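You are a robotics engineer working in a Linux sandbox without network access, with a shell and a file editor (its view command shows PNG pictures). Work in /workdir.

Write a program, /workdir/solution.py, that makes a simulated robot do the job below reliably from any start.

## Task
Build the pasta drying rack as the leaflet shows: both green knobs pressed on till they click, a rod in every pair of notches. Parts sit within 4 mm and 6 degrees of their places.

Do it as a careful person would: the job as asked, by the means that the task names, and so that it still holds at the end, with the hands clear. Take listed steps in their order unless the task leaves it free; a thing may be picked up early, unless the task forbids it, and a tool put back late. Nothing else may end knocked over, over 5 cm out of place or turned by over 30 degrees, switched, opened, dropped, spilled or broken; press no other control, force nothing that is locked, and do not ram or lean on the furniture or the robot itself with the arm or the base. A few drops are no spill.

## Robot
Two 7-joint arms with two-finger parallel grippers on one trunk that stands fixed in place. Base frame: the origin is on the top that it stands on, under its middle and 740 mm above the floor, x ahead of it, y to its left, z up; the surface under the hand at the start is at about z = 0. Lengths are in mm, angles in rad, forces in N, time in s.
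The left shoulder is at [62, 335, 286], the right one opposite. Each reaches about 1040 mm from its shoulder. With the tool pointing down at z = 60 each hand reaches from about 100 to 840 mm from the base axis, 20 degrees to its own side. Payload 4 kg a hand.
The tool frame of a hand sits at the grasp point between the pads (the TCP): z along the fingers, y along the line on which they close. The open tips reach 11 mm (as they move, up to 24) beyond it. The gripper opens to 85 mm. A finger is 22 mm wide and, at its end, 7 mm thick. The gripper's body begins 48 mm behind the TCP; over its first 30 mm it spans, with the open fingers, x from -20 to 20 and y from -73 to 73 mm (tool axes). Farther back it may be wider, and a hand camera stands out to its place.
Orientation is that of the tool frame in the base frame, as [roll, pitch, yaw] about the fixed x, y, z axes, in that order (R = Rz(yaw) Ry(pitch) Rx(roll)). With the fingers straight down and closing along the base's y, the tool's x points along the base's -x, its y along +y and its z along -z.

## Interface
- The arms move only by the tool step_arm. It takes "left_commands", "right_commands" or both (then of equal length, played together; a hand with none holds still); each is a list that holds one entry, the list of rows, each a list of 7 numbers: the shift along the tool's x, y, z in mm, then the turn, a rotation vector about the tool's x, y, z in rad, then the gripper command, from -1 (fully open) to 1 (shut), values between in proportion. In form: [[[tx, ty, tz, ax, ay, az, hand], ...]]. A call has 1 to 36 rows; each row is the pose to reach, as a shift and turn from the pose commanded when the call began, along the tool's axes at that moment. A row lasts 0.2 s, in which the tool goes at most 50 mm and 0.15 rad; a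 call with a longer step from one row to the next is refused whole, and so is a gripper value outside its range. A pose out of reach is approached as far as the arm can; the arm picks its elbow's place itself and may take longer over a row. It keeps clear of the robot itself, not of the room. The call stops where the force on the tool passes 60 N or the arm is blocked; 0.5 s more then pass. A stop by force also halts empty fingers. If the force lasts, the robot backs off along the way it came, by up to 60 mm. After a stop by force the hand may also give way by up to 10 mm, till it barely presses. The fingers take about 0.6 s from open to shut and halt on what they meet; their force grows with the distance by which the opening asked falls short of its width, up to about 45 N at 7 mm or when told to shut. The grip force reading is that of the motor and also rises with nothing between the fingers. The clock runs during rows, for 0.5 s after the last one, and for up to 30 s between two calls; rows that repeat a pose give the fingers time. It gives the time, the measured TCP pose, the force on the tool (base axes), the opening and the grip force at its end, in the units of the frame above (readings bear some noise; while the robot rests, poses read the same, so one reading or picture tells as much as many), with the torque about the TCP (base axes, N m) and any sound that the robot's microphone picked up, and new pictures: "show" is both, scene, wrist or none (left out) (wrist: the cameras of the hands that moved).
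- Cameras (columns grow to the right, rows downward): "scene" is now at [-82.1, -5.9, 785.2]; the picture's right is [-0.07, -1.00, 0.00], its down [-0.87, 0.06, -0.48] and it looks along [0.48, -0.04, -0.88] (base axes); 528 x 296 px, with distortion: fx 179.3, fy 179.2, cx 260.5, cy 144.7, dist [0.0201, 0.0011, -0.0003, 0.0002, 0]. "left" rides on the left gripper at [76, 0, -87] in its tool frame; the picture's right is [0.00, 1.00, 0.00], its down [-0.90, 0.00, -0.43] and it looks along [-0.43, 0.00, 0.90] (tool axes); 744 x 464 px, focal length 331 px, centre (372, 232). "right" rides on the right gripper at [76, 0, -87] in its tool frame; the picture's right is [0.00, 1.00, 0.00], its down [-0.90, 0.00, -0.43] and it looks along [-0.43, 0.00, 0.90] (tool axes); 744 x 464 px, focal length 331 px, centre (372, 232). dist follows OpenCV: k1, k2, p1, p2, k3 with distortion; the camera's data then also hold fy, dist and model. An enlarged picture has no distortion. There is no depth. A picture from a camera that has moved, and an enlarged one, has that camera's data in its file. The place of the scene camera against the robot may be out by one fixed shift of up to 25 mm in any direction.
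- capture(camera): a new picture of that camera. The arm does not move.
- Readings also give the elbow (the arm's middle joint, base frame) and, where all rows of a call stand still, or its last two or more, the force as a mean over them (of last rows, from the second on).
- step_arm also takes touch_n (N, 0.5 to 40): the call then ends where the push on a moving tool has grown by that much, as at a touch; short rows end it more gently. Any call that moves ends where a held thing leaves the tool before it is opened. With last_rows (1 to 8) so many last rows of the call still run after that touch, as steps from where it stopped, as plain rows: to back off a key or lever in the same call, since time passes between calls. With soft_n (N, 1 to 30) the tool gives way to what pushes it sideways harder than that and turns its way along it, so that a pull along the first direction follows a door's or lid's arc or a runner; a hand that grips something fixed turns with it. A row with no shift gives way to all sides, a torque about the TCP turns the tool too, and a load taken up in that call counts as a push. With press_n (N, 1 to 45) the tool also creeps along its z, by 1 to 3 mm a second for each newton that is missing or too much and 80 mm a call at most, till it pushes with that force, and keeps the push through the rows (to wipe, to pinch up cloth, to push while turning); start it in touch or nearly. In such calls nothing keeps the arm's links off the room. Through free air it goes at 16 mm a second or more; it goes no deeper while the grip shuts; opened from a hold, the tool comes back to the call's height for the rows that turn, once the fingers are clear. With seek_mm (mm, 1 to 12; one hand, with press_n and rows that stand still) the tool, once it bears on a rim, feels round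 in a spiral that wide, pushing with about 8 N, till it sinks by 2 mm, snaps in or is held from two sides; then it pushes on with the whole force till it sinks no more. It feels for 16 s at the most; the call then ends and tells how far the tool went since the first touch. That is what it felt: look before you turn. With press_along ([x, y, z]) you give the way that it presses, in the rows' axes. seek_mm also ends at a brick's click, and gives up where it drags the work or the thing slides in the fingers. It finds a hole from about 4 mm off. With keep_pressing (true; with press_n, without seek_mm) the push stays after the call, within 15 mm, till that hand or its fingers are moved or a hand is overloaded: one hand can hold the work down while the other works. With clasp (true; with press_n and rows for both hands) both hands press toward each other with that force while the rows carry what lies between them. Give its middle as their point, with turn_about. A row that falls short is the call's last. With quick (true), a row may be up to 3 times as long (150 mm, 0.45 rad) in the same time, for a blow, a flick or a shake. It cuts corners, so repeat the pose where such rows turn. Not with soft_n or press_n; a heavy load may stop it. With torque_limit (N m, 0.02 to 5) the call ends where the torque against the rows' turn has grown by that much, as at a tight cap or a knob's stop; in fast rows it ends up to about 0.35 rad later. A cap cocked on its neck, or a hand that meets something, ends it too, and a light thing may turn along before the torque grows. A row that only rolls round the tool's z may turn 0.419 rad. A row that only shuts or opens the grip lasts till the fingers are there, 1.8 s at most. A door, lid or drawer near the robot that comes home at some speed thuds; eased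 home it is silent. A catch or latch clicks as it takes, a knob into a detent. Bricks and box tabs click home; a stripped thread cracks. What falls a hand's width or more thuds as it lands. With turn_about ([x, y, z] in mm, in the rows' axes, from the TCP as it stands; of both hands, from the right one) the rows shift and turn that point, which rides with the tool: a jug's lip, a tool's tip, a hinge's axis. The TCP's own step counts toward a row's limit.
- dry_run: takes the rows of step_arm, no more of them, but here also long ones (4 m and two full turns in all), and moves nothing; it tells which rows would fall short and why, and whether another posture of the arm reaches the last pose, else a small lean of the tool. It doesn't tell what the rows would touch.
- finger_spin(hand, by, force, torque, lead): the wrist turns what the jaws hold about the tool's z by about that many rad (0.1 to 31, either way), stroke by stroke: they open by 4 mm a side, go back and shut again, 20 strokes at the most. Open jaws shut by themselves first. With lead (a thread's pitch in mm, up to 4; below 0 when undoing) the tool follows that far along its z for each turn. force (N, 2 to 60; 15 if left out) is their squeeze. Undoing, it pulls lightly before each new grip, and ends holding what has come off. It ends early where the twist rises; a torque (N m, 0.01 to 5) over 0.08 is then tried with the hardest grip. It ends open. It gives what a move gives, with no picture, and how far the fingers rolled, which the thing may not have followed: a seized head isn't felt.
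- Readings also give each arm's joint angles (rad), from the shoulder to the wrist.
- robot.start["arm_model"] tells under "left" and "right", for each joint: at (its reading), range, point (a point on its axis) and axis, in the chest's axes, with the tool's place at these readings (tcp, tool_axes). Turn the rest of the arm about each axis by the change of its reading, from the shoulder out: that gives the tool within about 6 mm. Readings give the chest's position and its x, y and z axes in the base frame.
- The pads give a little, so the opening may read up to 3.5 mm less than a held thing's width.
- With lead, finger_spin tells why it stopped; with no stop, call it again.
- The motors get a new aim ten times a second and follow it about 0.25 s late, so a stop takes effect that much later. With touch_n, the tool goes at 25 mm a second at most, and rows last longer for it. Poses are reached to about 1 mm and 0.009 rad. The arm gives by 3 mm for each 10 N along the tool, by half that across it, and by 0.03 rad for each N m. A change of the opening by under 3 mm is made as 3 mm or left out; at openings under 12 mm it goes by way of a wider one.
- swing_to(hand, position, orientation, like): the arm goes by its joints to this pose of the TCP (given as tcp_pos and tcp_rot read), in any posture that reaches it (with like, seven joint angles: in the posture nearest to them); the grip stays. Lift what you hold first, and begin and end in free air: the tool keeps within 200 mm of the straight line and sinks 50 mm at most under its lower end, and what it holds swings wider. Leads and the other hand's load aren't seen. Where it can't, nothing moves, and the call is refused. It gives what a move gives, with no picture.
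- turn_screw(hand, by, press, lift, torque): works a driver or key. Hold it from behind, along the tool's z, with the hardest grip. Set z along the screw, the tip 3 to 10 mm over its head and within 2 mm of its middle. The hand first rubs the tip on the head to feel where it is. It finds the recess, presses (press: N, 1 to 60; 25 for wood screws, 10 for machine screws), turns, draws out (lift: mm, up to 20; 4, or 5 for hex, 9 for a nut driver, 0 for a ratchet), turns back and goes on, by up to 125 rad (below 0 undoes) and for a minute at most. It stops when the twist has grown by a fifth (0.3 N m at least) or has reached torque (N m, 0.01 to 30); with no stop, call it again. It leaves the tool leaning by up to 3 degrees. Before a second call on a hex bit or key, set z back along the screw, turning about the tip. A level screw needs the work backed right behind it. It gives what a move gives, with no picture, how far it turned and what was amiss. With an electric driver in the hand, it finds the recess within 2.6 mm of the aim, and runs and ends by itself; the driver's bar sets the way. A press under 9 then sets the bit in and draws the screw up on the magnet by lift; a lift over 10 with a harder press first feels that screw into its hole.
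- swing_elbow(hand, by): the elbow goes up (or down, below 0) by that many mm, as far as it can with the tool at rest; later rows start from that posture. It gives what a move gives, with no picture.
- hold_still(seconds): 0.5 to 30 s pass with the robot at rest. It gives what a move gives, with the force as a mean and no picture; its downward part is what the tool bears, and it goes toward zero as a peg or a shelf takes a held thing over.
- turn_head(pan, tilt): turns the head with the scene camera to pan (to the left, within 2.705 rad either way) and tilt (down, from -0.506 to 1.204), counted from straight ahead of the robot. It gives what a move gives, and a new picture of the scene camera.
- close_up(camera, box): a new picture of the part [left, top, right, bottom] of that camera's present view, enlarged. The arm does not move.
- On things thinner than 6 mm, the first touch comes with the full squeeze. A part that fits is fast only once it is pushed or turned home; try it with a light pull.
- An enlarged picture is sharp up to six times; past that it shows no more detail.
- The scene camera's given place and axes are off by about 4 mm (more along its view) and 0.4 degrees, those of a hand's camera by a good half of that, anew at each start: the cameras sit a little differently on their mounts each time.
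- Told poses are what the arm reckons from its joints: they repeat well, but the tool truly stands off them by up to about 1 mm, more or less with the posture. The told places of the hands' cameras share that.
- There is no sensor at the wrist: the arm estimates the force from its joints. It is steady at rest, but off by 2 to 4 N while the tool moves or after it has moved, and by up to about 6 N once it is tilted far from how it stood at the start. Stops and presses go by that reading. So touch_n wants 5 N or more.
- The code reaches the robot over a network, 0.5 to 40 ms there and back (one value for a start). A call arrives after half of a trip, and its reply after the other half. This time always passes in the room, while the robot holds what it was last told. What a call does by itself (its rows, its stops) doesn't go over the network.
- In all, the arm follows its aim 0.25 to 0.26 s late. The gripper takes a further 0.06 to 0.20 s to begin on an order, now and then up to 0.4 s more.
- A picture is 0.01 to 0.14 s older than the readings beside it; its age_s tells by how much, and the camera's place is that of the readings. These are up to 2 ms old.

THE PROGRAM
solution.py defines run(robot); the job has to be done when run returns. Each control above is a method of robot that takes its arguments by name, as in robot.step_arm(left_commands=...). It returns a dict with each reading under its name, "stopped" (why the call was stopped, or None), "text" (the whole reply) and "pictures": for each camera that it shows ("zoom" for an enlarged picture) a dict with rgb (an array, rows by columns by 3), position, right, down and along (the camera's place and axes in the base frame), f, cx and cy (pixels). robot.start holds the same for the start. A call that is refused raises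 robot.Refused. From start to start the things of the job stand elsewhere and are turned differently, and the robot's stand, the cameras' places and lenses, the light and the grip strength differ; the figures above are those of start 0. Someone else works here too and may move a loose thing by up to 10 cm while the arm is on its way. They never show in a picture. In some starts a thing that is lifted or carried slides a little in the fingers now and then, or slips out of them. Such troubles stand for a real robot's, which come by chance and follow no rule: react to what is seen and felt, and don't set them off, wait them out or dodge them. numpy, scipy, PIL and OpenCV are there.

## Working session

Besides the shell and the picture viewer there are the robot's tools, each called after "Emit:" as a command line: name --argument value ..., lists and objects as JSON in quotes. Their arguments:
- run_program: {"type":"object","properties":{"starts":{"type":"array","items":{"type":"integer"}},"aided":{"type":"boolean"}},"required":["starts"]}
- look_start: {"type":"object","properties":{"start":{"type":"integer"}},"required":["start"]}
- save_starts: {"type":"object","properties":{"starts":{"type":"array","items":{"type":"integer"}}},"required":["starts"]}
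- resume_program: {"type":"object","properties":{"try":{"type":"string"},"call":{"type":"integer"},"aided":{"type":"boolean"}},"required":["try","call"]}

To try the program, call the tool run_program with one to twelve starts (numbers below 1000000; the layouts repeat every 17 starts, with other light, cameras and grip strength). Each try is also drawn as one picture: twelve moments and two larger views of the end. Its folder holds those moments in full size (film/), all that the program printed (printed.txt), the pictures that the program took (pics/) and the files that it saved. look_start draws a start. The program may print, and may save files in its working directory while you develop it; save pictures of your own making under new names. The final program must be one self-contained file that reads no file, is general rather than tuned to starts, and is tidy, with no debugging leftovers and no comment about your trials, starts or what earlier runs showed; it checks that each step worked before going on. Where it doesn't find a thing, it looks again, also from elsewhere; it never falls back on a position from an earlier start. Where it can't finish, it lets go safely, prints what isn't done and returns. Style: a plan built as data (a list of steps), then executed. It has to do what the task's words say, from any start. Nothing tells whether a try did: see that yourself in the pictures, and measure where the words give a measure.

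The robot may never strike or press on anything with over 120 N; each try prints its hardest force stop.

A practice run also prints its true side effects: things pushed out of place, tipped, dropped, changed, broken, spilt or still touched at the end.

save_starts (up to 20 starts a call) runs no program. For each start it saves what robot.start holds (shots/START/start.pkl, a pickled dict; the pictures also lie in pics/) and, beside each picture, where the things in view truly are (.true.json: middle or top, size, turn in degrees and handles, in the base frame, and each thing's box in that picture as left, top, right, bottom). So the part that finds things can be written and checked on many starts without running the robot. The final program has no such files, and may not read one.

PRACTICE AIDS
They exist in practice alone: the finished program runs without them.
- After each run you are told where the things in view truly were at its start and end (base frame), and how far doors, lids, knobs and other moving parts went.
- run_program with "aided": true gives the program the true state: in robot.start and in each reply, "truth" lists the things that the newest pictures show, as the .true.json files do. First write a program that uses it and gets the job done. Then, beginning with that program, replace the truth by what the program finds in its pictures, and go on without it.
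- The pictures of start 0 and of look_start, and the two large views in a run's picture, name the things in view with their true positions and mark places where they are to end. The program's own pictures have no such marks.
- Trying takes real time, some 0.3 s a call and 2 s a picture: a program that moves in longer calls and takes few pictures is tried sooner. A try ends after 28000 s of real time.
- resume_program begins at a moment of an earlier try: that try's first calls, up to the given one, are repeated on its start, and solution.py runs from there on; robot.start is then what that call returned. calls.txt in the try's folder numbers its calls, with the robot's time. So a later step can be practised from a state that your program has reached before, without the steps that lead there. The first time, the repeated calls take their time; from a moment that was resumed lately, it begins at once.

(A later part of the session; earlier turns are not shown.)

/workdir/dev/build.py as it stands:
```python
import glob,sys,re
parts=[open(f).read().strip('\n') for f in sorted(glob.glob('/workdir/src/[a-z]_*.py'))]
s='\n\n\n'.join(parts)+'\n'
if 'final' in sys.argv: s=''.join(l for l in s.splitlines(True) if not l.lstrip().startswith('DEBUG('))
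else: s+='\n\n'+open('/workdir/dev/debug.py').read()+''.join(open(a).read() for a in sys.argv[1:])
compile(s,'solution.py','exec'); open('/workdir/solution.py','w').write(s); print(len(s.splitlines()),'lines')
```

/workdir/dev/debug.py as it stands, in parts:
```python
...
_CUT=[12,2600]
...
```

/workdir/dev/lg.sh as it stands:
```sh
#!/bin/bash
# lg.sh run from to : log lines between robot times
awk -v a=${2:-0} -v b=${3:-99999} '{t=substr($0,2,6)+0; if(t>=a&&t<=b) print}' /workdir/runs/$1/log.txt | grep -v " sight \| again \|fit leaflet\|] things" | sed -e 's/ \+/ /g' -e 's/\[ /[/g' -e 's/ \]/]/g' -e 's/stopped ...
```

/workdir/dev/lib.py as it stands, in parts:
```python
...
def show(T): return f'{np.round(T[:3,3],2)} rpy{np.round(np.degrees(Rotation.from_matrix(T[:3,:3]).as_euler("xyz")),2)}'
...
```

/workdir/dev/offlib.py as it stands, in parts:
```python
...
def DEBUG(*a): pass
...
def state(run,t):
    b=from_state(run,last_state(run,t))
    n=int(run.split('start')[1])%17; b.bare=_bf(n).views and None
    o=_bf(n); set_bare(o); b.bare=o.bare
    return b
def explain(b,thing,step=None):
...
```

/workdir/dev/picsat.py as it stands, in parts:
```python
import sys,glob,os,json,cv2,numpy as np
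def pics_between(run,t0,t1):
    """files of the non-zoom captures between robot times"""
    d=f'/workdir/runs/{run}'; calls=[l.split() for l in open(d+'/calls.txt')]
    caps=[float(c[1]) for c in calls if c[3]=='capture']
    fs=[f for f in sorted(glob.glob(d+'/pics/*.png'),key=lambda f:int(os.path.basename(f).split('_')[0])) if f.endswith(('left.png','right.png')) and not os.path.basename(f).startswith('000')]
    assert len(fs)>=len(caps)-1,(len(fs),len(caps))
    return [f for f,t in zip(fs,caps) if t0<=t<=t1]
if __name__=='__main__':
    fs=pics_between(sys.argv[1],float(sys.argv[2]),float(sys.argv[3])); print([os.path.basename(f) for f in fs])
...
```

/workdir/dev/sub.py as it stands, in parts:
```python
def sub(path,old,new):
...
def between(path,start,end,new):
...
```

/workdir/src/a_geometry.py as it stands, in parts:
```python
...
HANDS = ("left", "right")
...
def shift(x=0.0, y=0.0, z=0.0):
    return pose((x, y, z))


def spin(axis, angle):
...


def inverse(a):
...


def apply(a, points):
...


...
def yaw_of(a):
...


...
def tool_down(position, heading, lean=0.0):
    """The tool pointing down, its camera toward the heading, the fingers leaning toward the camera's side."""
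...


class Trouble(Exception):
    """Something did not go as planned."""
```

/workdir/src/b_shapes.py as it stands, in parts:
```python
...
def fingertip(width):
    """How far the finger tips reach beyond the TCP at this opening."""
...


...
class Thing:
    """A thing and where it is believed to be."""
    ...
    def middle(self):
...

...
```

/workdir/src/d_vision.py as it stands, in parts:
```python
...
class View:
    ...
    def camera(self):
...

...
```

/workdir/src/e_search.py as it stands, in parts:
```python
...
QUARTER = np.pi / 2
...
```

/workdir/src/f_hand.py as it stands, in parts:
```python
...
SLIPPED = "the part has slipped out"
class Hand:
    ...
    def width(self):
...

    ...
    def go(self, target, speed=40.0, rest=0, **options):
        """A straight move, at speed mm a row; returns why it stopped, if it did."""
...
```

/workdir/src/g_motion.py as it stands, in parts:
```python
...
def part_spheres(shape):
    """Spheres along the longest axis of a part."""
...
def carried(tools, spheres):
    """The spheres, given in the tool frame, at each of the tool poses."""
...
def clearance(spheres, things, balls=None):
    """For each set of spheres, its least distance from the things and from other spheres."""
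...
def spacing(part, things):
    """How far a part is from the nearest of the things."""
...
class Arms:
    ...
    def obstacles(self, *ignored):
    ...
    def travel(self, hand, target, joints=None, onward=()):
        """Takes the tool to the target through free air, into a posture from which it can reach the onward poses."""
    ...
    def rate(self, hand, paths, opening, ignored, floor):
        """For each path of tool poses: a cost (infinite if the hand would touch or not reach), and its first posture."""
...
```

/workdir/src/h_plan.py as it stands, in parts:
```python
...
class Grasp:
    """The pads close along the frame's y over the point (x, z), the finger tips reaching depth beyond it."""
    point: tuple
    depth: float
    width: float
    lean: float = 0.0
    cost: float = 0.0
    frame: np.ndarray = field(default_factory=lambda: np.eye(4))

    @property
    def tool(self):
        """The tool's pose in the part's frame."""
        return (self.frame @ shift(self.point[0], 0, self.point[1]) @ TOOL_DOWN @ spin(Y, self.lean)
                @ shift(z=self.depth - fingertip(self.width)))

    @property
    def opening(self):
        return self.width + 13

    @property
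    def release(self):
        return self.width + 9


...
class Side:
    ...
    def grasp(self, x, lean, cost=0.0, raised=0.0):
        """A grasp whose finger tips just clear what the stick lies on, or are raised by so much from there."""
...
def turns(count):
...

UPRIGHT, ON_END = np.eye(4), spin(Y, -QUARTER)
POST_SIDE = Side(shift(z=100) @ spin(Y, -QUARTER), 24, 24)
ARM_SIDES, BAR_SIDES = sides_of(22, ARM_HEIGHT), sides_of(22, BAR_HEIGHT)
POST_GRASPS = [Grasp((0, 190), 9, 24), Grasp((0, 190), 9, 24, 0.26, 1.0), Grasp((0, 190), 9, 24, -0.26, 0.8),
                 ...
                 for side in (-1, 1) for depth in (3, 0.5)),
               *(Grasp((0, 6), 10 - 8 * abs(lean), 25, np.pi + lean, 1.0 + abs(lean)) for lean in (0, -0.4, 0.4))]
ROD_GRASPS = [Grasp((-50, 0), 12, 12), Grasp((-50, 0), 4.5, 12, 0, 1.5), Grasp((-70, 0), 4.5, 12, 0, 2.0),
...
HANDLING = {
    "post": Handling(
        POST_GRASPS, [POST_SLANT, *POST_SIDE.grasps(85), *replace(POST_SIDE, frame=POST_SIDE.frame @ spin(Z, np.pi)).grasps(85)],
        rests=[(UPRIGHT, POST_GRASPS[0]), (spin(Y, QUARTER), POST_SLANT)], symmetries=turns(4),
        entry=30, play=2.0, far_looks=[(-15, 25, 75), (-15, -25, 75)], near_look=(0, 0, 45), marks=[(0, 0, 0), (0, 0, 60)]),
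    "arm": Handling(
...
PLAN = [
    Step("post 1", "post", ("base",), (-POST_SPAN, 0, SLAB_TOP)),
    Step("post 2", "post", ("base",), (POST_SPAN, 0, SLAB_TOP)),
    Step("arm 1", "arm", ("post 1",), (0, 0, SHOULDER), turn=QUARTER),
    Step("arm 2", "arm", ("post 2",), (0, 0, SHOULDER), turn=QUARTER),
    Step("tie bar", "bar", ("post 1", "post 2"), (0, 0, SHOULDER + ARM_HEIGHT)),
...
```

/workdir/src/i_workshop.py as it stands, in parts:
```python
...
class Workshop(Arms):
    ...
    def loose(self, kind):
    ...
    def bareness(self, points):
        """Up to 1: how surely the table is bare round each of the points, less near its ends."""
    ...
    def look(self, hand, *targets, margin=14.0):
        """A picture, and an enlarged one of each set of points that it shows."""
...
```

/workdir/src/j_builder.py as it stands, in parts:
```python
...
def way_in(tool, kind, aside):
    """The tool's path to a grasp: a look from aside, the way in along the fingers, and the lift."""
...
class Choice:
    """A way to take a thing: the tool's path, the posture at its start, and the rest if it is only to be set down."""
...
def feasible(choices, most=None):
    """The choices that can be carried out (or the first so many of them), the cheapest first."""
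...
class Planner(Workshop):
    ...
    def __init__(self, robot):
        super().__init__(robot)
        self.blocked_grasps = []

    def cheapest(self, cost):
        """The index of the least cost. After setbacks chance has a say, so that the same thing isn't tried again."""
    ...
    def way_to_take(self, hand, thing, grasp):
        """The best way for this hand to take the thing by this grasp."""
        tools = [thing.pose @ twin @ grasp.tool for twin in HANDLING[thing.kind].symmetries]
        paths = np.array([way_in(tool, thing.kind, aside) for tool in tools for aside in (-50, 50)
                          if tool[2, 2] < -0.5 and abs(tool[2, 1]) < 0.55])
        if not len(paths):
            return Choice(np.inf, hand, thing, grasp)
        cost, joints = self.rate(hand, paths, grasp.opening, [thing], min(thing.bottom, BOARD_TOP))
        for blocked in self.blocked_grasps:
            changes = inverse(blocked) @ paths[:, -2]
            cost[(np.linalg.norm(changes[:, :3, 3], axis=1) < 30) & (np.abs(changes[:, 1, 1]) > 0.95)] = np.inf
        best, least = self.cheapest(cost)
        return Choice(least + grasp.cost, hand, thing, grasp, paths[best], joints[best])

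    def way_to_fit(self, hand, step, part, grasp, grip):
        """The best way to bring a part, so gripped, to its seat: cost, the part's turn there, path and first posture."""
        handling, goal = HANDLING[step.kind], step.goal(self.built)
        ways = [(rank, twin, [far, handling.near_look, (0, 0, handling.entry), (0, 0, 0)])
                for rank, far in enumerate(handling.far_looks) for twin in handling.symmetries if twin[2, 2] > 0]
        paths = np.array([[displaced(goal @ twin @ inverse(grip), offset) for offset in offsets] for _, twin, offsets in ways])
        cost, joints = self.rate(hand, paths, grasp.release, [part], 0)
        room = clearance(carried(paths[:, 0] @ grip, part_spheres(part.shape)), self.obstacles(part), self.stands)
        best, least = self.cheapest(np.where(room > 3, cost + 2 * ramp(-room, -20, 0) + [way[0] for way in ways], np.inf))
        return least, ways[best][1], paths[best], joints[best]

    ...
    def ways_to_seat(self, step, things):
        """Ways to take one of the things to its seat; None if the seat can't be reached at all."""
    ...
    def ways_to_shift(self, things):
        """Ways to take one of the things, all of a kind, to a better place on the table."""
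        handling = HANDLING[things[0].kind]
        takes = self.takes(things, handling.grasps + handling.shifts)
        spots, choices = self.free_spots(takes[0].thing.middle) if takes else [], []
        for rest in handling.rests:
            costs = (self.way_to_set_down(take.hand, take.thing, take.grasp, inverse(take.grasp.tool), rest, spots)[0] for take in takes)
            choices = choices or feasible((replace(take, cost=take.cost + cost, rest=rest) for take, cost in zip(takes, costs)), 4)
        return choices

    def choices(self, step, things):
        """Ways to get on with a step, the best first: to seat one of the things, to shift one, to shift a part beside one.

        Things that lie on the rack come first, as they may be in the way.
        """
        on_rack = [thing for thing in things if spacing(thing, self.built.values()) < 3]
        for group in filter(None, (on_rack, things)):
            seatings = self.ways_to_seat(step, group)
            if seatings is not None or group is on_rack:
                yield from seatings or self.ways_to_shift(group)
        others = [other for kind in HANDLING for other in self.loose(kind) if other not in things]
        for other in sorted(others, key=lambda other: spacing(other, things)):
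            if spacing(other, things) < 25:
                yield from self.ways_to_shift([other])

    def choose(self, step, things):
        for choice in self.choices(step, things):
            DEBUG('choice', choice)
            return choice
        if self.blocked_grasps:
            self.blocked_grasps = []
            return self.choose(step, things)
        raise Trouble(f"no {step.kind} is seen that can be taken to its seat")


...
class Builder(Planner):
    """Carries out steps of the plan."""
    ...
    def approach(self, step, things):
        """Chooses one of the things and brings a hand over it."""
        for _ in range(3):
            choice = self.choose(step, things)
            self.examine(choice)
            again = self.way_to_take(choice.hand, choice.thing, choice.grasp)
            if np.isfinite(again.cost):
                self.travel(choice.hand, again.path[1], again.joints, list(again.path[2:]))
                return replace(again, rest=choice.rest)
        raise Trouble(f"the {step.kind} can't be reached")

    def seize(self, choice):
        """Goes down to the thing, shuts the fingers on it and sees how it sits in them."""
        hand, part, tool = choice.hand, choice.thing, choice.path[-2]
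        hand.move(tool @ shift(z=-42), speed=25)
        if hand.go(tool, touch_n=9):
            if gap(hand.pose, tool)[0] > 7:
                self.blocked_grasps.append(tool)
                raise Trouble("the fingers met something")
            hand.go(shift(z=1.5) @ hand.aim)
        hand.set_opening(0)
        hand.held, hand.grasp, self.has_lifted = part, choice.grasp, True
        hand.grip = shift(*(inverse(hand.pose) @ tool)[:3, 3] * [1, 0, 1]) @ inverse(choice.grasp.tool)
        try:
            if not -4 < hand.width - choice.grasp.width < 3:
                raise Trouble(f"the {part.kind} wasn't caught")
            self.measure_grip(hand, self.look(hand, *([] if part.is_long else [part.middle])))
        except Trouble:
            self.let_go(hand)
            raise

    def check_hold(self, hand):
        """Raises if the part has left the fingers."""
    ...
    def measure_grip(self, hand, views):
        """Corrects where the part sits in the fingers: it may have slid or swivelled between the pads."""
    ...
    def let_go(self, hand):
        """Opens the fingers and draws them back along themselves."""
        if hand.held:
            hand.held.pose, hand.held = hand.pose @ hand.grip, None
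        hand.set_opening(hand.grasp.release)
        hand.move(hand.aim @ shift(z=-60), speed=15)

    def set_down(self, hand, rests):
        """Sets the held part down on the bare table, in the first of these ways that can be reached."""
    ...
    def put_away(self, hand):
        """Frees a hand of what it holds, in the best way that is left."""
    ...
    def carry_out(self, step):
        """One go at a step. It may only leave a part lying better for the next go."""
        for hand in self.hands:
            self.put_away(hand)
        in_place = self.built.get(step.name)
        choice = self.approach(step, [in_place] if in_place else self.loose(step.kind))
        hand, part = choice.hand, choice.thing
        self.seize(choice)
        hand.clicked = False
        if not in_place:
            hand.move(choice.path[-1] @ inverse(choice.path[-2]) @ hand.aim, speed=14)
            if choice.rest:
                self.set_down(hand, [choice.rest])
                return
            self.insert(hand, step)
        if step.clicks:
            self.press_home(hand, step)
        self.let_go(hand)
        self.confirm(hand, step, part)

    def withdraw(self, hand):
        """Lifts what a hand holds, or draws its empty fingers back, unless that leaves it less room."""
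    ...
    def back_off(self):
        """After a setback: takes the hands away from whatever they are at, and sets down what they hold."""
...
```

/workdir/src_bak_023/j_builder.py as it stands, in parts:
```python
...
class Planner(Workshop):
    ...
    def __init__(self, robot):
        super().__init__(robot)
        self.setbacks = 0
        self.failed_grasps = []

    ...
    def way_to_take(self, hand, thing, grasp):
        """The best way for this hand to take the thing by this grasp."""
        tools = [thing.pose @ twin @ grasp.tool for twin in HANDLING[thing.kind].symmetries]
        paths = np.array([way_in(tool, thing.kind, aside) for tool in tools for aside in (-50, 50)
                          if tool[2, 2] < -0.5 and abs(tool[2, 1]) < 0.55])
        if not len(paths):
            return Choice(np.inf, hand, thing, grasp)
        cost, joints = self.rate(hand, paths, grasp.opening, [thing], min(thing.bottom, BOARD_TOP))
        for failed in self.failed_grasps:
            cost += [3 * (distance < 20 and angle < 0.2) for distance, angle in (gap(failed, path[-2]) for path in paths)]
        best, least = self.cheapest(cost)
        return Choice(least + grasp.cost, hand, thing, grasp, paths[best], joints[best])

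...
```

```bash
cd /workdir && ls runs/027_start102/state_* runs/027_start104/state_* | xargs -n1 basename | tr '\n' ' '; for r in 102 104; do bash dev/lg.sh 027_start$r 0 3000 170 | grep "TROUBLE\|DROP\|examine knob\|choice.*setdown True" | head -14; done
```

```text
state_0140.pkl state_0171.pkl state_0226.pkl state_0284.pkl state_0326.pkl state_0348.pkl state_0436.pkl state_0502.pkl state_0550.pkl state_0586.pkl state_0619.pkl state_0662.pkl state_0735.pkl state_0836.pkl state_0933.pkl state_1026.pkl state_1059.pkl state_1133.pkl state_1226.pkl state_1258.pkl state_1332.pkl state_0134.pkl state_0180.pkl state_0201.pkl state_0282.pkl state_0349.pkl state_0399.pkl state_0433.pkl state_0479.pkl state_0518.pkl state_0552.pkl state_0637.pkl state_0735.pkl state_0842.pkl state_0894.pkl state_0979.pkl state_1078.pkl state_1177.pkl state_1208.pkl state_1286.pkl [140.4] DROP plan {'post 1': 1.2582879592632983, 'rod 4': 1.8003974689095732, 'post 2': 1.5722525006307486}
[169.6] DROPPED post 1 [441.4 42.7 287.8] rpy[176.7 -1. -82.6]
[171.3] TROUBLE Trouble('the part has slipped out') ['_carry_out:2351', 'carry_out:2202', '_insert2:2355', 'insert:2122', 'sight:2098', 'travel:1417']
[226.8] choice left cost 3.5 thing [426. -35. 12.] grasp (0, np.float64(3.8137521266228163)) lean -0.6 tool [431. -20.7 29.3] rpy[-180. 34.5 -110.4] setdown True q [1.05 
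[347.4] DROPPED post 2 [298.4 32.7 273.3] rpy[179.8 0.2 5.2]
[348.9] TROUBLE Trouble('a move was stopped') ['_carry_out:2351', 'carry_out:2202', '_insert2:2355', 'insert:2122', 'sight:2098', 'travel:1417']
[633.5] fit examine knob [497.9 185.9 7.6] rpy[0.1 -0. -0.8] sup 0.97 fill 0.85 found 335 miss 17 len 352 #49 moved [-0.1 0.1 -0.] rpy[0.1 -0. 1.3]
[662.8] TROUBLE Trouble('no knob is seen that can be taken to its seat') ['_carry_out:2351', 'carry_out:2193', 'approach:2023', 'choose:1968']
[735.5] TROUBLE Trouble('no knob is seen that can be taken to its seat') ['_carry_out:2351', 'carry_out:2193', 'approach:2023', 'choose:1968']
[836.6] TROUBLE Trouble('no knob is seen that can be taken to its seat') ['_carry_out:2351', 'carry_out:2193', 'approach:2023', 'choose:1968']
[933.2] TROUBLE Trouble('no knob is seen that can be taken to its seat') ['_carry_out:2351', 'carry_out:2193', 'approach:2023', 'choose:1968']
[1026.3] choice left cost 16.4 thing [515. -1. 12.] grasp (0, 0) lean 0 tool [509.2 -4.3 34.1] rpy[171. -14.8 64.] setdown True q [0.83 0.78 -0. 1.27 0.34 1.06 -2.09]
[1059.0] fit examine knob [503.4 5.8 9.] rpy[0. 81.3 -27.1] sup 0.92 fill 0.84 found 350 miss 33 len 383 #107 moved [0.8 0.1 -0.6] rpy[-1.2 -0. 0.2]
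[1059.0] TROUBLE Trouble('no knob is seen that can be taken to its seat') ['_carry_out:2351', 'carry_out:2193', 'approach:2023', 'choose:1968']
[134.8] DROP plan {'knob 2': 3.776758544280164, 'post 2': 1.4167283897185596, 'rod 3': 1.2476789641097308}
[199.3] DROPPED post 2 [369. 202.4 294.8] rpy[178.4 1.9 -154.2]
[201.0] TROUBLE Trouble('the part has slipped out') ['_carry_out:2351', 'carry_out:2202', '_insert2:2355', 'insert:2122', 'sight:2098', 'travel:1417']
[487.6] fit examine knob [489.3 286.8 7.2] rpy[-0. -0. 2.4] sup 0.93 fill 0.82 found 320 miss 30 len 350 #40 moved [-0.1 1.2 0.5] rpy[-0. 0. 3.9]
[535.0] fit examine knob [442.3 -85.6 -0.9] rpy[-0. -0. 1.9] sup 0.98 fill 0.82 found 360 miss 12 len 372 #46 moved [-0.6 0.1 -0.2] rpy[-0. -0. 3.7]
[550.6] DROPPED knob 2 [332.3 156. 345.] rpy[-179.6 17.5 -78.6]
[552.4] TROUBLE Trouble('the part has slipped out') ['_carry_out:2351', 'carry_out:2202', '_insert2:2355', 'insert:2122', 'sight:2098', 'travel:1417']
[637.2] TROUBLE Trouble('no knob is seen that can be taken to its seat') ['_carry_out:2351', 'carry_out:2193', 'approach:2023', 'choose:1968']
[735.4] TROUBLE Trouble('no knob is seen that can be taken to its seat') ['_carry_out:2351', 'carry_out:2193', 'approach:2023', 'choose:1968']
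[842.4] choice right cost 8.0 thing [335. 82. 36.] grasp (0, 6) lean 2.741592653589793 tool [339.8 77.9 58.5] rpy[180. 22.9 -37.7] setdown True q [0.67 0.75 0. 1.34 -0.42
[884.5] fit examine knob [334.4 81.2 49.1] rpy[-180. 0. 7.6] sup 1.00 fill 0.84 found 467 miss 3 len 378 #87 moved [-0.2 0.8 -0.4] rpy[0. -0. -0.4]
[894.1] TROUBLE Trouble("the knob wasn't caught") ['_carry_out:2351', 'carry_out:2195', 'seize:2045']
[979.4] TROUBLE Trouble('no knob is seen that can be taken to its seat') ['_carry_out:2351', 'carry_out:2193', 'approach:2023', 'choose:1968']
[1078.1] TROUBLE Trouble('no knob is seen that can be taken to its seat') ['_carry_out:2351', 'carry_out:2193', 'approach:2023', 'choose:1968']
```

```bash
cd /workdir && cat > /tmp/a.py <<'E'
__name__='x'
exec(open('/workdir/dev/offlib.py').read())
for run,t in (('027_start102',1060),('027_start104',638),('027_start104',980)):
    b=state(run,t)
    for k in b.loose('knob'): explain(b,k,PLAN[6])
fs=pics_between('027_start102',1040,1060)[-1:]+pics_between('027_start104',870,895)[-2:]
print(fs)
cv2.imwrite('/tmp/m.png',np.hstack([cv2.imread(f) for f in fs]))
E
python3 /tmp/a.py | cut -c1-150
```

```text
THING knob [503.39   5.8    8.98] rpy[  0.01  81.33 -27.14] middle [514.8  -0.1  10.9]
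   3 [-2.6 18. ] d7.0 lean -0.61 n 10 room -109.1 wall[1095    0  750] at 1 reach [None, None] fit 
   4 [0 3] d4.5 lean -2.18 n 10 room -5.8 floor at 5 reach [None, None] fit 
   5 [ 0.  19.5] d3.4 lean -0.82 n 10 room -38.6 wall[1095    0  750] at 1 reach [None, None] fit 
   6 [ 0.  19.5] d4.3 lean -0.97 n 10 room -20.4 leaflet[611 -83 137] at 5 reach [None, None] fit 
   7 [ 0.  19.5] d5.2 lean -1.12 n 10 room -5.3 leaflet[611 -83 137] at 5 reach [None, None] fit 
   8 [ 0.  19.5] d6.1 lean -1.27 n 10 room -0.6 leaflet[611 -83 137] at 5 reach [None, None] fit 
   9 [ 0.  19.5] d7.0 lean -1.42 n 10 room -0.3 leaflet[611 -83 137] at 5 reach [None, None] fit 
  10 [ 0.  19.5] d6.1 lean -1.57 n 10 room -3.7 leaflet[611 -83 137] at 5 reach [None, None] fit 
  11 [ 0.  19.5] d5.2 lean -1.72 n 10 room -4.4 leaflet[611 -83 137] at 5 reach [None, None] fit 
  12 [ 0.  19.5] d4.3 lean -1.87 n 10 room -3.2 leaflet[611 -83 137] at 5 reach [None, None] fit 
  13 [ 0.  19.5] d3.4 lean -2.02 n 10 room -2.1 floor at 5 reach [None, None] fit 
  14 [ 0.  19.5] d2.5 lean -2.17 n 10 room -2.5 floor at 5 reach [None, None] fit 
  15 [ 0.  19.5] d3.4 lean 0.82 n 10 room -38.6 wall[1095    0  750] at 1 reach [None, None] fit 
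  16 [ 0.  19.5] d4.3 lean 0.97 n 10 room -25.8 leaflet[611 -83 137] at 4 reach [None, None] fit 
  17 [ 0.  19.5] d5.2 lean 1.12 n 10 room -19.7 leaflet[611 -83 137] at 2 reach [None, None] fit 
  18 [ 0.  19.5] d6.1 lean 1.27 n 10 room -16.7 leaflet[611 -83 137] at 5 reach [None, None] fit 
  19 [ 0.  19.5] d7.0 lean 1.42 n 10 room -5.1 leaflet[611 -83 137] at 5 reach [None, None] fit 
  20 [ 0.  19.5] d6.1 lean 1.57 n 10 room -0.7 leaflet[611 -83 137] at 5 reach [None, None] fit 
  21 [ 0.  19.5] d5.2 lean 1.72 n 10 room -1.2 floor at 5 reach [None, None] fit 
  22 [ 0.  19.5] d4.3 lean 1.87 n 10 room -3.2 leaflet[611 -83 137] at 5 reach [None, None] fit 
  23 [ 0.  19.5] d3.4 lean 2.02 n 10 room -2.1 floor at 5 reach [None, None] fit 
  24 [ 0.  19.5] d2.5 lean 2.17 n 10 room -2.5 floor at 5 reach [None, None] fit 
  25 [0 0] d3.0 lean 0.00 n 14 room -0.6 leaflet[611 -83 137] at 5 reach [None, None] fit 
  26 [0 0] d0.5 lean 0.00 n 14 room 0.3 leaflet[611 -83 137] at 5 reach [None, None] fit 
  27 [0 0] d3.0 lean 0.00 n 14 room -0.6 leaflet[611 -83 137] at 5 reach [None, None] fit 
  28 [0 0] d0.5 lean 0.00 n 14 room 0.3 leaflet[611 -83 137] at 5 reach [None, None] fit 
THING knob [334.51  81.84  48.88] rpy[-180.      0.01   -1.09] middle [334.5  81.8  35.9]
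   4 [0 3] d4.5 lean -2.18 n 48 room -11.5 arm[337 -83 236] at 6 reach [None, None] fit 
  14 [ 0.  19.5] d2.5 lean -2.17 n 48 room -9.7 arm[337 -83 236] at 6 reach [None, None] fit 
  24 [ 0.  19.5] d2.5 lean 2.17 n 48 room -6.0 base[324  21  26] at 5 reach [None, None] fit 
  29 [0 6] d10.0 lean 3.14 n 48 room -37.9 bar[324  25 251] at 4 reach [None, None] fit 
  30 [0 6] d6.8 lean 2.74 n 48 room -4.3 arm[311 126 235] at 0 reach [None, None] fit 
  31 [0 6] d6.8 lean 3.54 n 48 room -20.2 bar[324  25 251] at 2 reach [None, None] fit 
THING knob [334.89  83.1   49.08] rpy[180.     0.01   1.07] middle [334.9  83.1  36.1]
   4 [0 3] d4.5 lean -2.18 n 48 room -19.2 arm[337 -82 236] at 6 reach [None, None] fit 
  14 [ 0.  19.5] d2.5 lean -2.17 n 48 room -11.1 arm[311 127 236] at 6 reach [None, None] fit 
  24 [ 0.  19.5] d2.5 lean 2.17 n 48 room -2.3 base[324  21  26] at 5 reach [None, None] fit 
  29 [0 6] d10.0 lean 3.14 n 48 room -38.2 bar[325  23 253] at 4 reach [None, None] fit 
  30 [0 6] d6.8 lean 2.74 n 48 room -4.0 arm[337 -82 236] at 1 reach [None, None] fit 
  31 [0 6] d6.8 lean 3.54 n 48 room -20.7 bar[325  23 253] at 2 reach [None, None] fit 
['/workdir/runs/027_start102/pics/667_left.png', '/workdir/runs/027_start104/pics/552_right.png', '/workdir/runs/027_start104/pics/556_right.png']
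```

View /tmp/m.png

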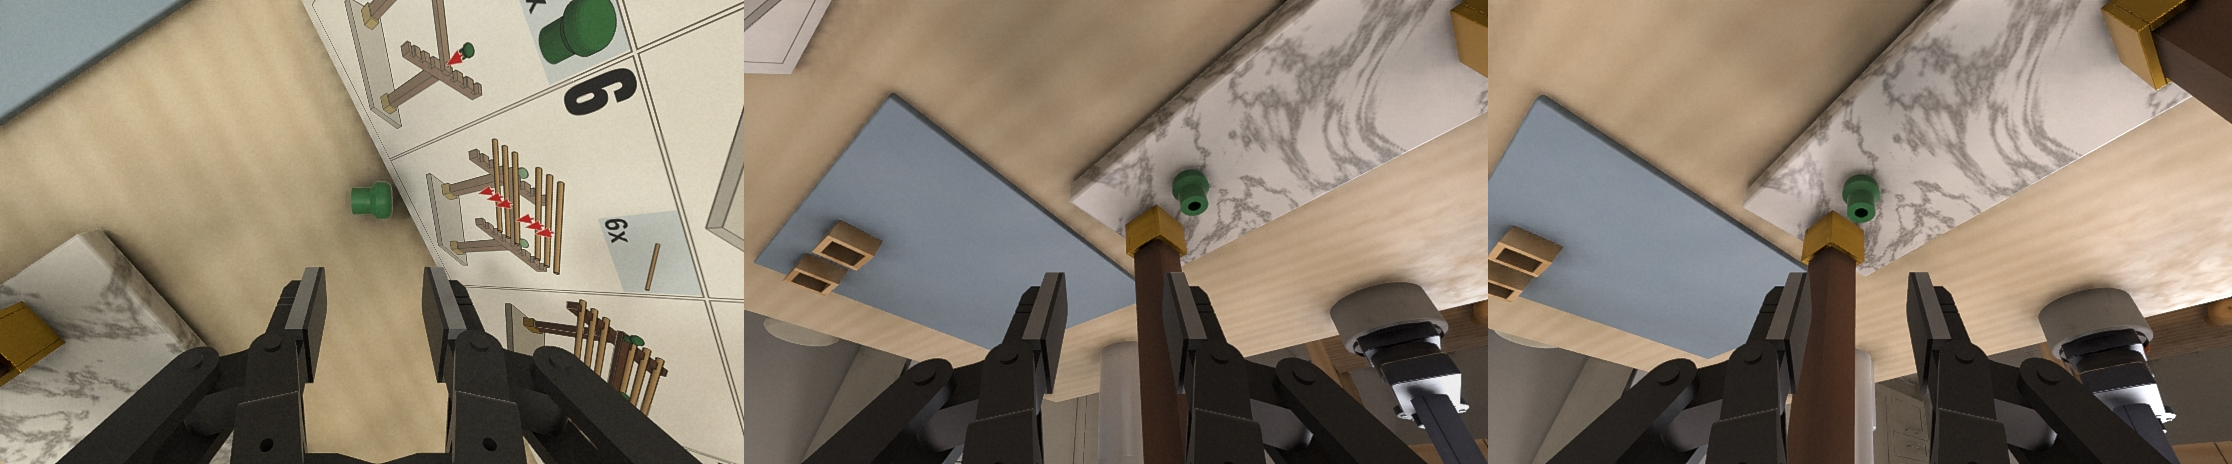

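```bash
cd /workdir && cp -r src src_bak_027 && cat dev/sub.py dev/mc.sh && cat dev/sim3.py | head -90
```

```text
def sub(path,old,new):
    path='/workdir/'+path; s=open(path).read(); assert s.count(old)==1,(path,old,s.count(old)); open(path,'w').write(s.replace(old,new))
def between(path,start,end,new):
    path='/workdir/'+path; s=open(path).read(); a=s.index(start); b=s.index(end,a) if end else len(s); open(path,'w').write(s[:a]+new+s[b:])
#!/bin/bash
# mc.sh kinds from to
export OMP_NUM_THREADS=1 OPENBLAS_NUM_THREADS=1; m=$((($2+$3)/2))
timeout 560 python3 /workdir/dev/sim.py $1 $2 $m > /tmp/s1.out 2>&1 &
timeout 560 python3 /workdir/dev/sim.py $1 $m $3 > /tmp/s2.out 2>&1; wait
cat /tmp/s1.out /tmp/s2.out | awk '{print $1,$3}' | sort | uniq -c; grep -h "FAIL\|!\|Error" /tmp/s1.out /tmp/s2.out | cut -c1-220
_a=__import__('sys').argv; _n=__name__; __name__='x'
exec(open('/workdir/dev/sim.py').read())
for seed in map(int,_a[2:]):
    b,step,th,n,ri=scene(seed,_a[1].split(',')); print(seed,show(b.built['base'].pose),[ (t.kind,t.middle.round().tolist()) for t in b.things if np.linalg.norm(t.middle-th.middle)<200]); explain(b,th,step)
```

```bash
cd /workdir && cat dev/sim.py; time bash dev/mc.sh knob 0 120
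```

```text
# kinematic stand-in for the robot: no vision, no contact
exec(open('/workdir/dev/offlib.py').read())
def _set(h,q):
    T=h.arm.forward(q[None])[0][0]; r=h.readings
    r[h.name+'_joint angles']=q.tolist(); r[h.name+'_tcp_pos']=T[:3,3].tolist(); r[h.name+'_tcp_rot']=Rotation.from_matrix(T[:3,:3]).as_euler('xyz').tolist()
def _call(h,control,**a):
    q=h.joints
    if control=='step_arm':
        for row in a[h.name+'_commands'][0]:
            j,ok=h.arm.polish((h.aim@pose(row[:3],row[3:6]))[None],q[None],rounds=5)
            if not ok[0] or min((j[0]-h.arm.low).min(),(h.arm.high-j[0]).min())<0: break
            q=j[0]
        h.readings[h.name+'_width']=max(h.opening,getattr(h,'simw',0) if h.opening==0 else 0)
    if control=='swing_to':
        q=h.arm.polish(pose(a['position'],Rotation.from_euler('xyz',a['orientation']).as_matrix())[None],np.array([a['like']]),rounds=10)[0][0]
    _set(h,q); return {'text':'','stopped':None}
Hand.call=_call
class Sim(Builder):
    def look(self,*a,**k): return []
    def examine(self,choice):
        self.park(self.other(choice.hand)); choice.hand.opening=choice.grasp.opening; choice.hand.simw=choice.grasp.width
        for k in (0,1): self.travel(choice.hand,choice.path[k],None if k else choice.joints,list(choice.path[k+1:]))
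        self.story.append(f'{choice.hand.name[0]}:{choice.grasp.point[0]:.0f},{choice.grasp.point[1]:.0f},{choice.grasp.lean:.2f}')
    def measure_grip(self,hand,views): hand.held.pose=hand.pose@hand.grip
    def measure_mates(self,*a): pass
    def press_home(self,hand,step): self.clicked.add(step.name)
    def confirm(self,hand,step,part): part.pose=step.goal(self.built); self.built[step.name]=part
def sim_for(n):
    o=builder_for(n); o.__class__=Sim; o.story=[]; o.views=[]
    for h in o.hands:
        T=tool_down((130,670*h.side,400),0.6*h.side); _set(h,o.postures(h,T[None,None])[0][0]); h.aim=h.pose; h.opening=24
    return o
import copy
_L={}
def scene(seed,kinds):
    r=np.random.default_rng(seed); n=int(r.integers(17))
    if n not in _L: _L[n]=sim_for(n)
    b=copy.deepcopy(_L[n]); kind=kinds[seed%len(kinds)]
    ks=[i for i,s in enumerate(PLAN) if s.kind==kind]; advance(b,ks[-1]); step=PLAN[ks[-1]]
    th=b.loose(kind)[0]; rests=[x for x in RESTS if x.kind==kind and x.odds>0.5]
    if kind=='post': rests=rests[1:]
    rest=rests[r.integers(len(rests))]; by=b.built['base'].pose[1,3]
    while True:
        th.pose=rest.placed(r.uniform(90,545),by+r.uniform(-330,330),0,r.uniform(-np.pi,np.pi))
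        sp=carried(th.pose[None],part_spheres(th.shape))
        if clearance(sp,b.obstacles(th),b.stands)[0]>-2 and sp[0,:,0].min()>-20 and sp[0,:,0].max()<545: break
    return b,step,th,n,RESTS.index(rest)
def trial(seed,kinds):
    b,step,th,n,ri=scene(seed,kinds); t0=time.time(); start=th.middle.round().astype(int).tolist(); hd=np.degrees(th.heading); errs=0
    for go in range(8):
        try: b.carry_out(step)
        except Trouble as e:
            b.story.append('!'+str(e)); b.setbacks+=1; errs+=1; b.back_off()
            for h in b.hands:
                with suppress(Trouble): b.park(h)
            if errs>=3 or 'can be taken' in str(e): break
        if b.is_done(step): break
    print('OK  ' if b.is_done(step) else 'FAIL',seed,step.kind,'rest',ri,'layout',n,start,f'{hd:.0f} {time.time()-t0:.0f}s',' '.join(b.story),flush=True)
def lean_scene(seed,kinds):
    """a long part with its foot on the table, leaning on the rack"""
    r=np.random.default_rng(seed); n=int(r.integers(17))
    if n not in _L: _L[n]=sim_for(n)
    b=copy.deepcopy(_L[n]); kind=kinds[seed%len(kinds)]
    ks=[i for i,s in enumerate(PLAN) if s.kind==kind]; k=ks[r.integers(len(ks))]; advance(b,k); step=PLAN[k]
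    th=b.loose(kind)[0]; rests=[x for x in RESTS if x.kind==kind and x.size[0]>100]; rest=rests[r.integers(len(rests))]
    base=b.built['base']; L=rest.size[0]
    while True:
        foot=np.r_[base.pose[:2,3]+r.uniform(-260,260,2),rest.size[2]/2]; hd=r.uniform(-np.pi,np.pi)
        if not 60<foot[0]<545: continue
        def at(el):
            ax=np.array([np.cos(hd)*np.cos(el),np.sin(hd)*np.cos(el),np.sin(el)])
            return frame_along(foot+ax*L/2,ax)@rest.placed(0,0,-rest.size[2]/2,flip)
        flip=rest.headings[r.integers(len(rest.headings))]
        for el in np.arange(1.45,0,-0.02):
            th.pose=at(el); sp=carried(th.pose[None],part_spheres(th.shape))
            if clearance(sp,list(b.built.values()))[0]<-1.5: break
        if 0.08<el<1.35 and clearance(sp,[o for o in b.obstacles(th) if o not in b.built.values()],b.stands)[0]>0: break
    if len(b.loose(kind))>1:
        for o in b.loose(kind)[1:]: b.things.remove(o)
    return b,step,th,n,f'{RESTS.index(rest)} el {np.degrees(el):.0f}'
if os.environ.get('LEAN'): scene=lean_scene
if __name__=='__main__':
    kinds=sys.argv[1].split(',')
    for seed in (range(int(sys.argv[2]),int(sys.argv[3])) if sys.argv[2]!='s' else map(int,sys.argv[3:])): trial(seed,kinds)
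      4 FAIL knob
    116 OK knob
FAIL 12 knob rest 9 layout 10 [521, -280, 13] 0 1s !no knob is seen that can be taken to its seat
FAIL 19 knob rest 10 layout 10 [511, -224, 12] -158 0s !no knob is seen that can be taken to its seat
FAIL 37 knob rest 11 layout 2 [235, -11, 13] 83 1s !no knob is seen that can be taken to its seat
FAIL 86 knob rest 10 layout 16 [170, 322, 12] -46 1s !no knob is seen that can be taken to its seat
real	7m58.205s
user	14m39.045s
sys	0m11.264s
```

```bash
cd /workdir && cat > /tmp/e.py <<'E'
exec(open('/workdir/dev/sub.py').read())
sub('src/h_plan.py','''    """The pads close along the frame's y over the point (x, z), the finger tips reaching depth beyond it."""
''','''    """The pads close along the frame's y over the point (x, z), the finger tips reaching depth beyond it.

    On the way in they are open by spare more than the width.
    """
''')
sub('src/h_plan.py','''    frame: np.ndarray = field(default_factory=lambda: np.eye(4))

    @property
    def tool(self):''','''    frame: np.ndarray = field(default_factory=lambda: np.eye(4))
    spare: float = 13.0

    @property
    def tool(self):''')
sub('src/h_plan.py','return self.width + 13','return self.width + self.spare')
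sub('src/h_plan.py','''               *(Grasp((0, 6), 10 - 8 * abs(lean), 25, np.pi + lean, 1.0 + abs(lean)) for lean in (0, -0.4, 0.4))]''',
'''               *(Grasp((0, 5), 6 - 6 * abs(lean), 18, np.pi + lean, 1.0 + abs(lean)) for lean in np.arange(-4, 5) * 0.18)]''')
sub('src/h_plan.py','''UPRIGHT, ON_END = np.eye(4), spin(Y, -QUARTER)
''','''UPRIGHT, ON_END = np.eye(4), spin(Y, -QUARTER)
TIPS = Grasp((0, 0), 0, 0)
''')
sub('src/j_builder.py','''    def way_to_fit(self''','''    def way_to_drag(self, hand, thing):
        """The best way for this hand to draw a low thing toward the open, the finger tips pressed on top of it."""
        others, top = self.obstacles(thing), 2 * thing.middle[2] - thing.bottom
        moves = np.array([shift(*length * turn[:3, 0]) for length in (10, 22, 40) for turn in turns(12)])
        there, beyond = (carried(change @ thing.pose, part_spheres(thing.shape)) for change in (moves, moves @ moves))
        room = np.minimum(clearance(there + [0, 0, 20, 0], others, self.stands), 40) + 15 * self.bareness(beyond).mean(axis=1)
        room[clearance(there, others, self.stands) < min(spacing(thing, others), 0) - 6] = -np.inf
        tools = [tool_down((*thing.middle[:2], top), thing.heading + yaw_of(turn), lean) @ shift(9 * np.sign(lean), 0, -fingertip(0))
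                 for turn in turns(2 if thing.is_long else 12) for lean in (0, -0.35, 0.35, -0.7, 0.7)]
        paths = np.array([[*way_in(tool, thing.kind, aside)[:-1], moves[room.argmax()] @ tool] for tool in tools for aside in (-50, 50)])
        cost, joints = self.rate(hand, paths, TIPS.opening, [thing], 0)
        best, least = self.cheapest(cost + 3 + 3 * paths[:, -1, 2, 2])
        return Choice(least if top - thing.bottom < 45 else np.inf, hand, thing, TIPS, paths[best], joints[best])

    def way_to_fit(self''')
sub('src/j_builder.py','''        takes = self.takes(things, handling.grasps + handling.shifts)
''','''        grasps = handling.grasps + handling.shifts
        takes = self.takes(things, grasps) or self.takes(things, [replace(grasp, spare=6) for grasp in grasps])
''')
between('src/j_builder.py','    def choices(self','    def choose(self','''    def ways_to_drag(self, things):
        return feasible(self.way_to_drag(hand, thing) for hand in self.hands for thing in things)

    def is_wedged(self, thing):
        """Whether the fingers have failed at this thing more than once."""
        return sum(clearance(np.array([[*tool[:3, 3], 0]]), [thing]) < 30 for tool in self.failed_grasps) > 1

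    def choices(self, step, things):
        """Ways to get on with a step, the best first: to seat one of the things, to shift one, to shift a part beside one, to drag one.

        Things that are wedged come first, then those that lie on the rack, as they may be in the way.
        """
        yield from self.ways_to_drag(list(filter(self.is_wedged, things)))
        on_rack = [thing for thing in things if spacing(thing, self.built.values()) < 3]
        for group in filter(None, (on_rack, things)):
            seatings = self.ways_to_seat(step, group)
            if seatings is not None or group is on_rack:
                yield from seatings or self.ways_to_shift(group)
        others = [other for kind in HANDLING for other in self.loose(kind) if other not in things]
        for other in sorted(others, key=lambda other: spacing(other, things)):
            if spacing(other, things) < 25:
                yield from self.ways_to_shift([other])
        if seatings is not None:
            yield from self.ways_to_drag(things)

''')
s=open('/workdir/src/j_builder.py').read().replace('blocked_grasps','failed_grasps').replace('for blocked in self.failed_grasps','for failed in self.failed_grasps').replace('inverse(blocked)','inverse(failed)'); open('/workdir/src/j_builder.py','w').write(s)
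sub('src/j_builder.py','''            again = self.way_to_take(choice.hand, choice.thing, choice.grasp)
            if np.isfinite(again.cost):
                self.travel(choice.hand, again.path[1]''','''            hand, thing, grasp = choice.hand, choice.thing, choice.grasp
            again = self.way_to_drag(hand, thing) if grasp is TIPS else self.way_to_take(hand, thing, grasp)
            if np.isfinite(again.cost):
                self.travel(hand, again.path[1]''')
sub('src/j_builder.py','''    def seize(self, choice):''','''    def drag(self, choice):
        """Presses the finger tips on the thing and draws it along."""
        hand, tool = choice.hand, choice.path[-2]
        move = choice.path[-1] @ inverse(tool)
        hand.move(tool @ shift(z=-25), speed=25)
        hand.go(tool @ shift(z=3), touch_n=6)
        hand.go(move @ hand.aim, speed=4, press_n=7, press_along=(-hand.aim[2, :3]).tolist())
        hand.aim = hand.pose
        hand.move(hand.aim @ shift(z=-60), speed=15)
        choice.thing.pose, self.failed_grasps = move @ choice.thing.pose, []

    def seize(self, choice):''')
sub('src/j_builder.py','''            if not -4 < hand.width - choice.grasp.width < 3:
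''','''            if not -4 < hand.width - choice.grasp.width < 3:
                self.failed_grasps.append(tool)
''')
sub('src/j_builder.py','''        hand, part = choice.hand, choice.thing
        self.seize(choice)
''','''        if choice.grasp is TIPS:
            self.drag(choice)
            return
        hand, part = choice.hand, choice.thing
        self.seize(choice)
''')
sub('src/j_builder.py','''        if hand.held:
            self.set_down(hand, HANDLING''','''        if hand.held:
            self.review_grip(hand)
            self.set_down(hand, HANDLING''')
sub('src/j_builder.py','''        with suppress(Trouble):
            self.measure_grip(hand, self.look(hand, apply(hand.pose @ hand.grip, HANDLING[part.kind].marks), margin=18))
        DEBUG('setdown', hand, place)
        if hand.held is None:
            raise Trouble(SLIPPED)
''','''        self.review_grip(hand)
        DEBUG('setdown', hand, place)
''')
sub('src/j_builder.py','''    def measure_mates(self''','''    def review_grip(self, hand):
        """Corrects where the part sits in the fingers, if it can be seen there."""
        views = self.look(hand, apply(hand.pose @ hand.grip, HANDLING[hand.held.kind].marks), margin=18)
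        self.check_hold(hand)
        with suppress(Trouble):
            self.measure_grip(hand, views)

    def measure_mates(self''')
sub('src/j_builder.py','''            with suppress(Trouble):
                self.check_hold(hand)
            with suppress(Trouble):
                self.withdraw(hand)
                self.put_away(hand)
''','''            for action in (self.check_hold, self.withdraw, self.put_away, self.check_hold):
                with suppress(Trouble):
                    action(hand)
''')
E
python3 /tmp/e.py && python3 dev/build.py && head -5 dev/lib.py && cat > /tmp/a.py <<'E'
__name__='x'
exec(open('/workdir/dev/offlib.py').read())
import time
for run,t,k in (('027_start102',1060,6),('027_start104',638,6),('027_start104',980,6),('027_start103',487,0),('027_start107',1584,12)):
    b=state(run,t); step=PLAN[k]; things=b.loose(step.kind); t0=time.time()
    print(run,t,[t.middle.round() for t in things])
    for c in itertools.islice(b.choices(step,things),3): print('   ',c.hand.name,round(c.cost,1),c.grasp.point,round(c.grasp.lean,2),c.grasp.spare,show(c.path[-2]),'rest',c.rest is not None,c.grasp is TIPS)
    for c in b.ways_to_drag(things): print('   drag',c.hand.name,round(c.cost,1),show(c.path[-2]),(c.path[-1]-c.path[-2])[:3,3].round())
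    print('   ',round(time.time()-t0),'s')
E
python3 /tmp/a.py
```

```text
2387 lines
import glob, pickle, time, sys, json, os
for _f in sorted(glob.glob('/workdir/src/[a-y]_*.py')): exec(compile(open(_f).read(),_f,'exec'))
np.set_printoptions(precision=3,suppress=True,linewidth=200)
sys.path.insert(0,'/workdir/dev')
from mont import mont
027_start102 1060 [array([515.,  -0.,  11.])]
    right 13.0 (0, 0) 0 6 [509.04  -3.89  33.24] rpy[171.03 -14.83  65.16] rest True False
    left 13.1 (0, 0) 0 6 [509.04  -3.89  33.24] rpy[171.03 -14.83  65.16] rest True False
    left 13.1 (0, 0) 0 6 [509.04  -3.89  33.24] rpy[-171.03   14.83 -114.84] rest True False
   drag left 0.8 [514.82  -0.06  46.69] rpy[180.     0.    62.85] [-35. -20.   0.]
   drag right 0.8 [514.82  -0.06  46.69] rpy[180.     0.    62.85] [-35. -20.   0.]
    3 s
027_start104 638 [array([335.,  82.,  36.])]
    right 5.3 (0, 5) 2.42 13.0 [347.24  74.17  60.82] rpy[180.    41.26 -31.09] rest True False
    right 5.6 (0, 5) 3.86 13.0 [348.79  77.72  60.82] rpy[-180.    -41.26  163.91] rest True False
    left 7.3 (0, 5) 2.42 13.0 [349.37  81.56  60.82] rpy[-180.     41.26   -1.09] rest True False
   drag right 4.3 [343.02  80.79  73.03] rpy[180.    40.11  -7.02] [40.  0.  0.]
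   drag left 4.5 [343.02  80.79  73.03] rpy[180.    40.11  -7.02] [40.  0.  0.]
    3 s
027_start104 980 [array([335.,  83.,  36.])]
    right 3.9 (0, 5) 2.42 13.0 [347.9   75.91  61.02] rpy[179.99  41.26 -28.93] rest True False
    right 4.9 (0, 5) 2.6 13.0 [344.55  77.77  62.48] rpy[179.99  30.95 -28.93] rest True False
    left 6.6 (0, 5) 2.6 13.0 [344.55  77.77  62.48] rpy[179.99  30.95 -28.93] rest True False
   drag right 4.6 [343.36  81.77  73.23] rpy[180.    40.11  -8.91] [40.  0.  0.]
   drag left 5.1 [343.36  81.77  73.23] rpy[180.    40.11  -8.91] [40.  0.  0.]
    3 s
027_start103 487 [array([ 516., -141.,   12.])]
    left 1.9 (0, 0) 0.0 13.0 [ 516.37 -140.86   47.83] rpy[180.     0.   -89.15] rest False True
    right 1.9 (0, 0) 0.0 13.0 [ 516.37 -140.86   47.83] rpy[180.     0.    90.85] rest False True
   drag left 1.9 [ 516.37 -140.86   47.83] rpy[180.     0.   -89.15] [-5. -9.  0.]
   drag right 1.9 [ 516.37 -140.86   47.83] rpy[180.     0.    90.85] [-5. -9.  0.]
    1 s
027_start107 1584 [array([  65., -221.,    8.])]
    left 7.0 (-70, 0) 0 13.0 [ 132.71 -203.04   27.5 ] rpy[-180.     -0.12   14.87] rest False False
    left 9.4 (-50, 0) -0.3 13.0 [ 119.8  -206.47   29.17] rpy[-180.     17.07   14.87] rest False False
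    left 3.4 (0, 0) 0.0 13.0 [  64.87 -221.05   39.46] rpy[180.    20.05  14.87] rest False True
   drag left 3.4 [  64.87 -221.05   39.46] rpy[180.    20.05  14.87] [ 0. 22.  0.]
    1 s
```

```bash
cd /workdir && cat > /tmp/a.py <<'E'
__name__='x'
exec(open('/workdir/dev/offlib.py').read())
b=state('027_start103',487); step=PLAN[0]; things=b.loose('post'); H=HANDLING['post']
for k in range(3):
    tk=b.takes(things,[replace(g,spare=6) for g in H.grasps+H.shifts]); print(len(tk),[(c.hand.name,c.grasp.point,c.grasp.lean,round(c.cost,1)) for c in tk[:4]])
    print([(c.hand.name,c.grasp.point,c.grasp.lean,c.grasp.spare,round(c.cost,1)) for c in b.ways_to_shift(things)])
    c=b.ways_to_drag(things)[0]; m=c.path[-1]@inverse(c.path[-2]); print(m[:3,3].round(1)); things[0].pose=m@things[0].pose
    print([ (o.kind,round(spacing(things[0],[o]),1)) for o in b.things if spacing(things[0],[o])<40])
E
python3 /tmp/a.py
```

```text
0 []
[]
[-5.  -8.7  0. ]
[('leaflet', np.float64(5.3)), ('base', np.float64(3.9)), ('post', np.float64(-29.0))]
12 [('right', (0, np.float64(10.0)), 0, 6.0), ('left', (0, np.float64(10.0)), 0, 6.0), ('right', (0, np.float64(10.0)), 0, 6.2), ('left', (0, np.float64(10.0)), 0, 6.3)]
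[('left', (0, np.float64(10.0)), 0, 13.0, 8.8), ('left', (0, np.float64(10.0)), 0, 13.0, 9.0), ('left', (46.75000000000001, np.float64(10.0)), 0, 13.0, 11.2), ('right', (-46.75000000000001, np.float64(10.0)), 0, 13.0, 16.2)]
[-5.  -8.7  0. ]
[('leaflet', np.float64(10.1)), ('base', np.float64(-1.7)), ('post', np.float64(-29.0))]
52 [('left', (46.75000000000001, np.float64(-1.0)), 0, 4.9), ('right', (-46.75000000000001, np.float64(-1.0)), 0, 4.9), ('left', (46.75000000000001, np.float64(10.0)), 0, 5.1), ('right', (-46.75000000000001, np.float64(10.0)), 0, 5.1)]
[('left', (46.75000000000001, np.float64(10.0)), 0, 13.0, 9.9), ('left', (46.75000000000001, np.float64(-1.0)), 0, 13.0, 10.1), ('right', (-46.75000000000001, np.float64(10.0)), 0, 13.0, 14.9), ('right', (-46.75000000000001, np.float64(-1.0)), 0, 13.0, 15.4)]
[ -0. -40.  -0.]
[('leaflet', np.float64(10.1)), ('base', np.float64(-2.4)), ('post', np.float64(-29.0))]
```

```bash
cd /workdir && cat > dev/resume.py <<'E'
# resume.py RUN T : dev build that goes on from the state dumped at robot time T; prints the call number
import sys,glob,base64,subprocess,pickle
run,t=sys.argv[1],int(sys.argv[2])
raw=open(f'/workdir/runs/{run}/state_{t:04d}.pkl','rb').read(); st=pickle.loads(raw)
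calls=[l.split() for l in open(f'/workdir/runs/{run}/calls.txt')]
last=[c for c in calls if float(c[1])<=st['t']+0.06][-1]; print('call',last,'state time',st['t'])
tail=f'''

import base64
_ST=pickle.loads(base64.b64decode({base64.b64encode(raw)!r}))
class _Proxy:
    def __init__(s,r):
        s._r=r; s.start={{**_ST['readings'],**r.hold_still(seconds=0.5)}}
        s.start['pictures']={{n:r.capture(camera=n)['pictures'][n] for n in HANDS}}
    def __getattr__(s,k): return getattr(s._r,k)
_binit=Builder.__init__
def _binit2(b,robot):
    _binit(b,_Proxy(robot))
    b.things=[Thing(k,p) for k,p in _ST['things']]; b.built={{k:b.things[i] for k,i in _ST['built'].items()}}
    for h,(tb,c),hs in zip(b.hands,_ST['cams'],_ST['hands']):
        h.camera.table,h.camera.correction=tb,c; h.opening=hs['opening']
        if hs['held'] is not None: h.held,h.grip,h.grasp=b.things[hs['held']],hs['grip'],Grasp(**hs['grasp'])
    b.clicked={{k for k in b.built if k.startswith('knob')}}; b.has_lifted=True; b.back_off()
Builder.__init__=_binit2; Builder.tune_cameras=lambda s:None
_CUT[:]=[{sys.argv[3] if len(sys.argv)>3 else 6},9999]
'''
if len(sys.argv)>4: tail+=f'PLAN_DONE={sys.argv[4]!r}\n_carry0=Builder.carry_out\ndef _carry1(b,step):\n    if step.name==PLAN_DONE: raise _Cut\n    _carry0(b,step)\nBuilder.carry_out=_carry1\n'
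open('/tmp/resume_tail.py','w').write(tail)
subprocess.run(['python3','/workdir/dev/build.py','/tmp/resume_tail.py',*sys.argv[5:]])
E
head -3 runs/027_start103/calls.txt; python3 dev/resume.py 027_start103 171 6 "arm 1"
```

```text
1 5.0 s step_arm
2 7.3 s step_arm
3 12.0 s step_arm
2412 lines
call ['78', '171.7', 's', 'step_arm'] state time 171.7
```

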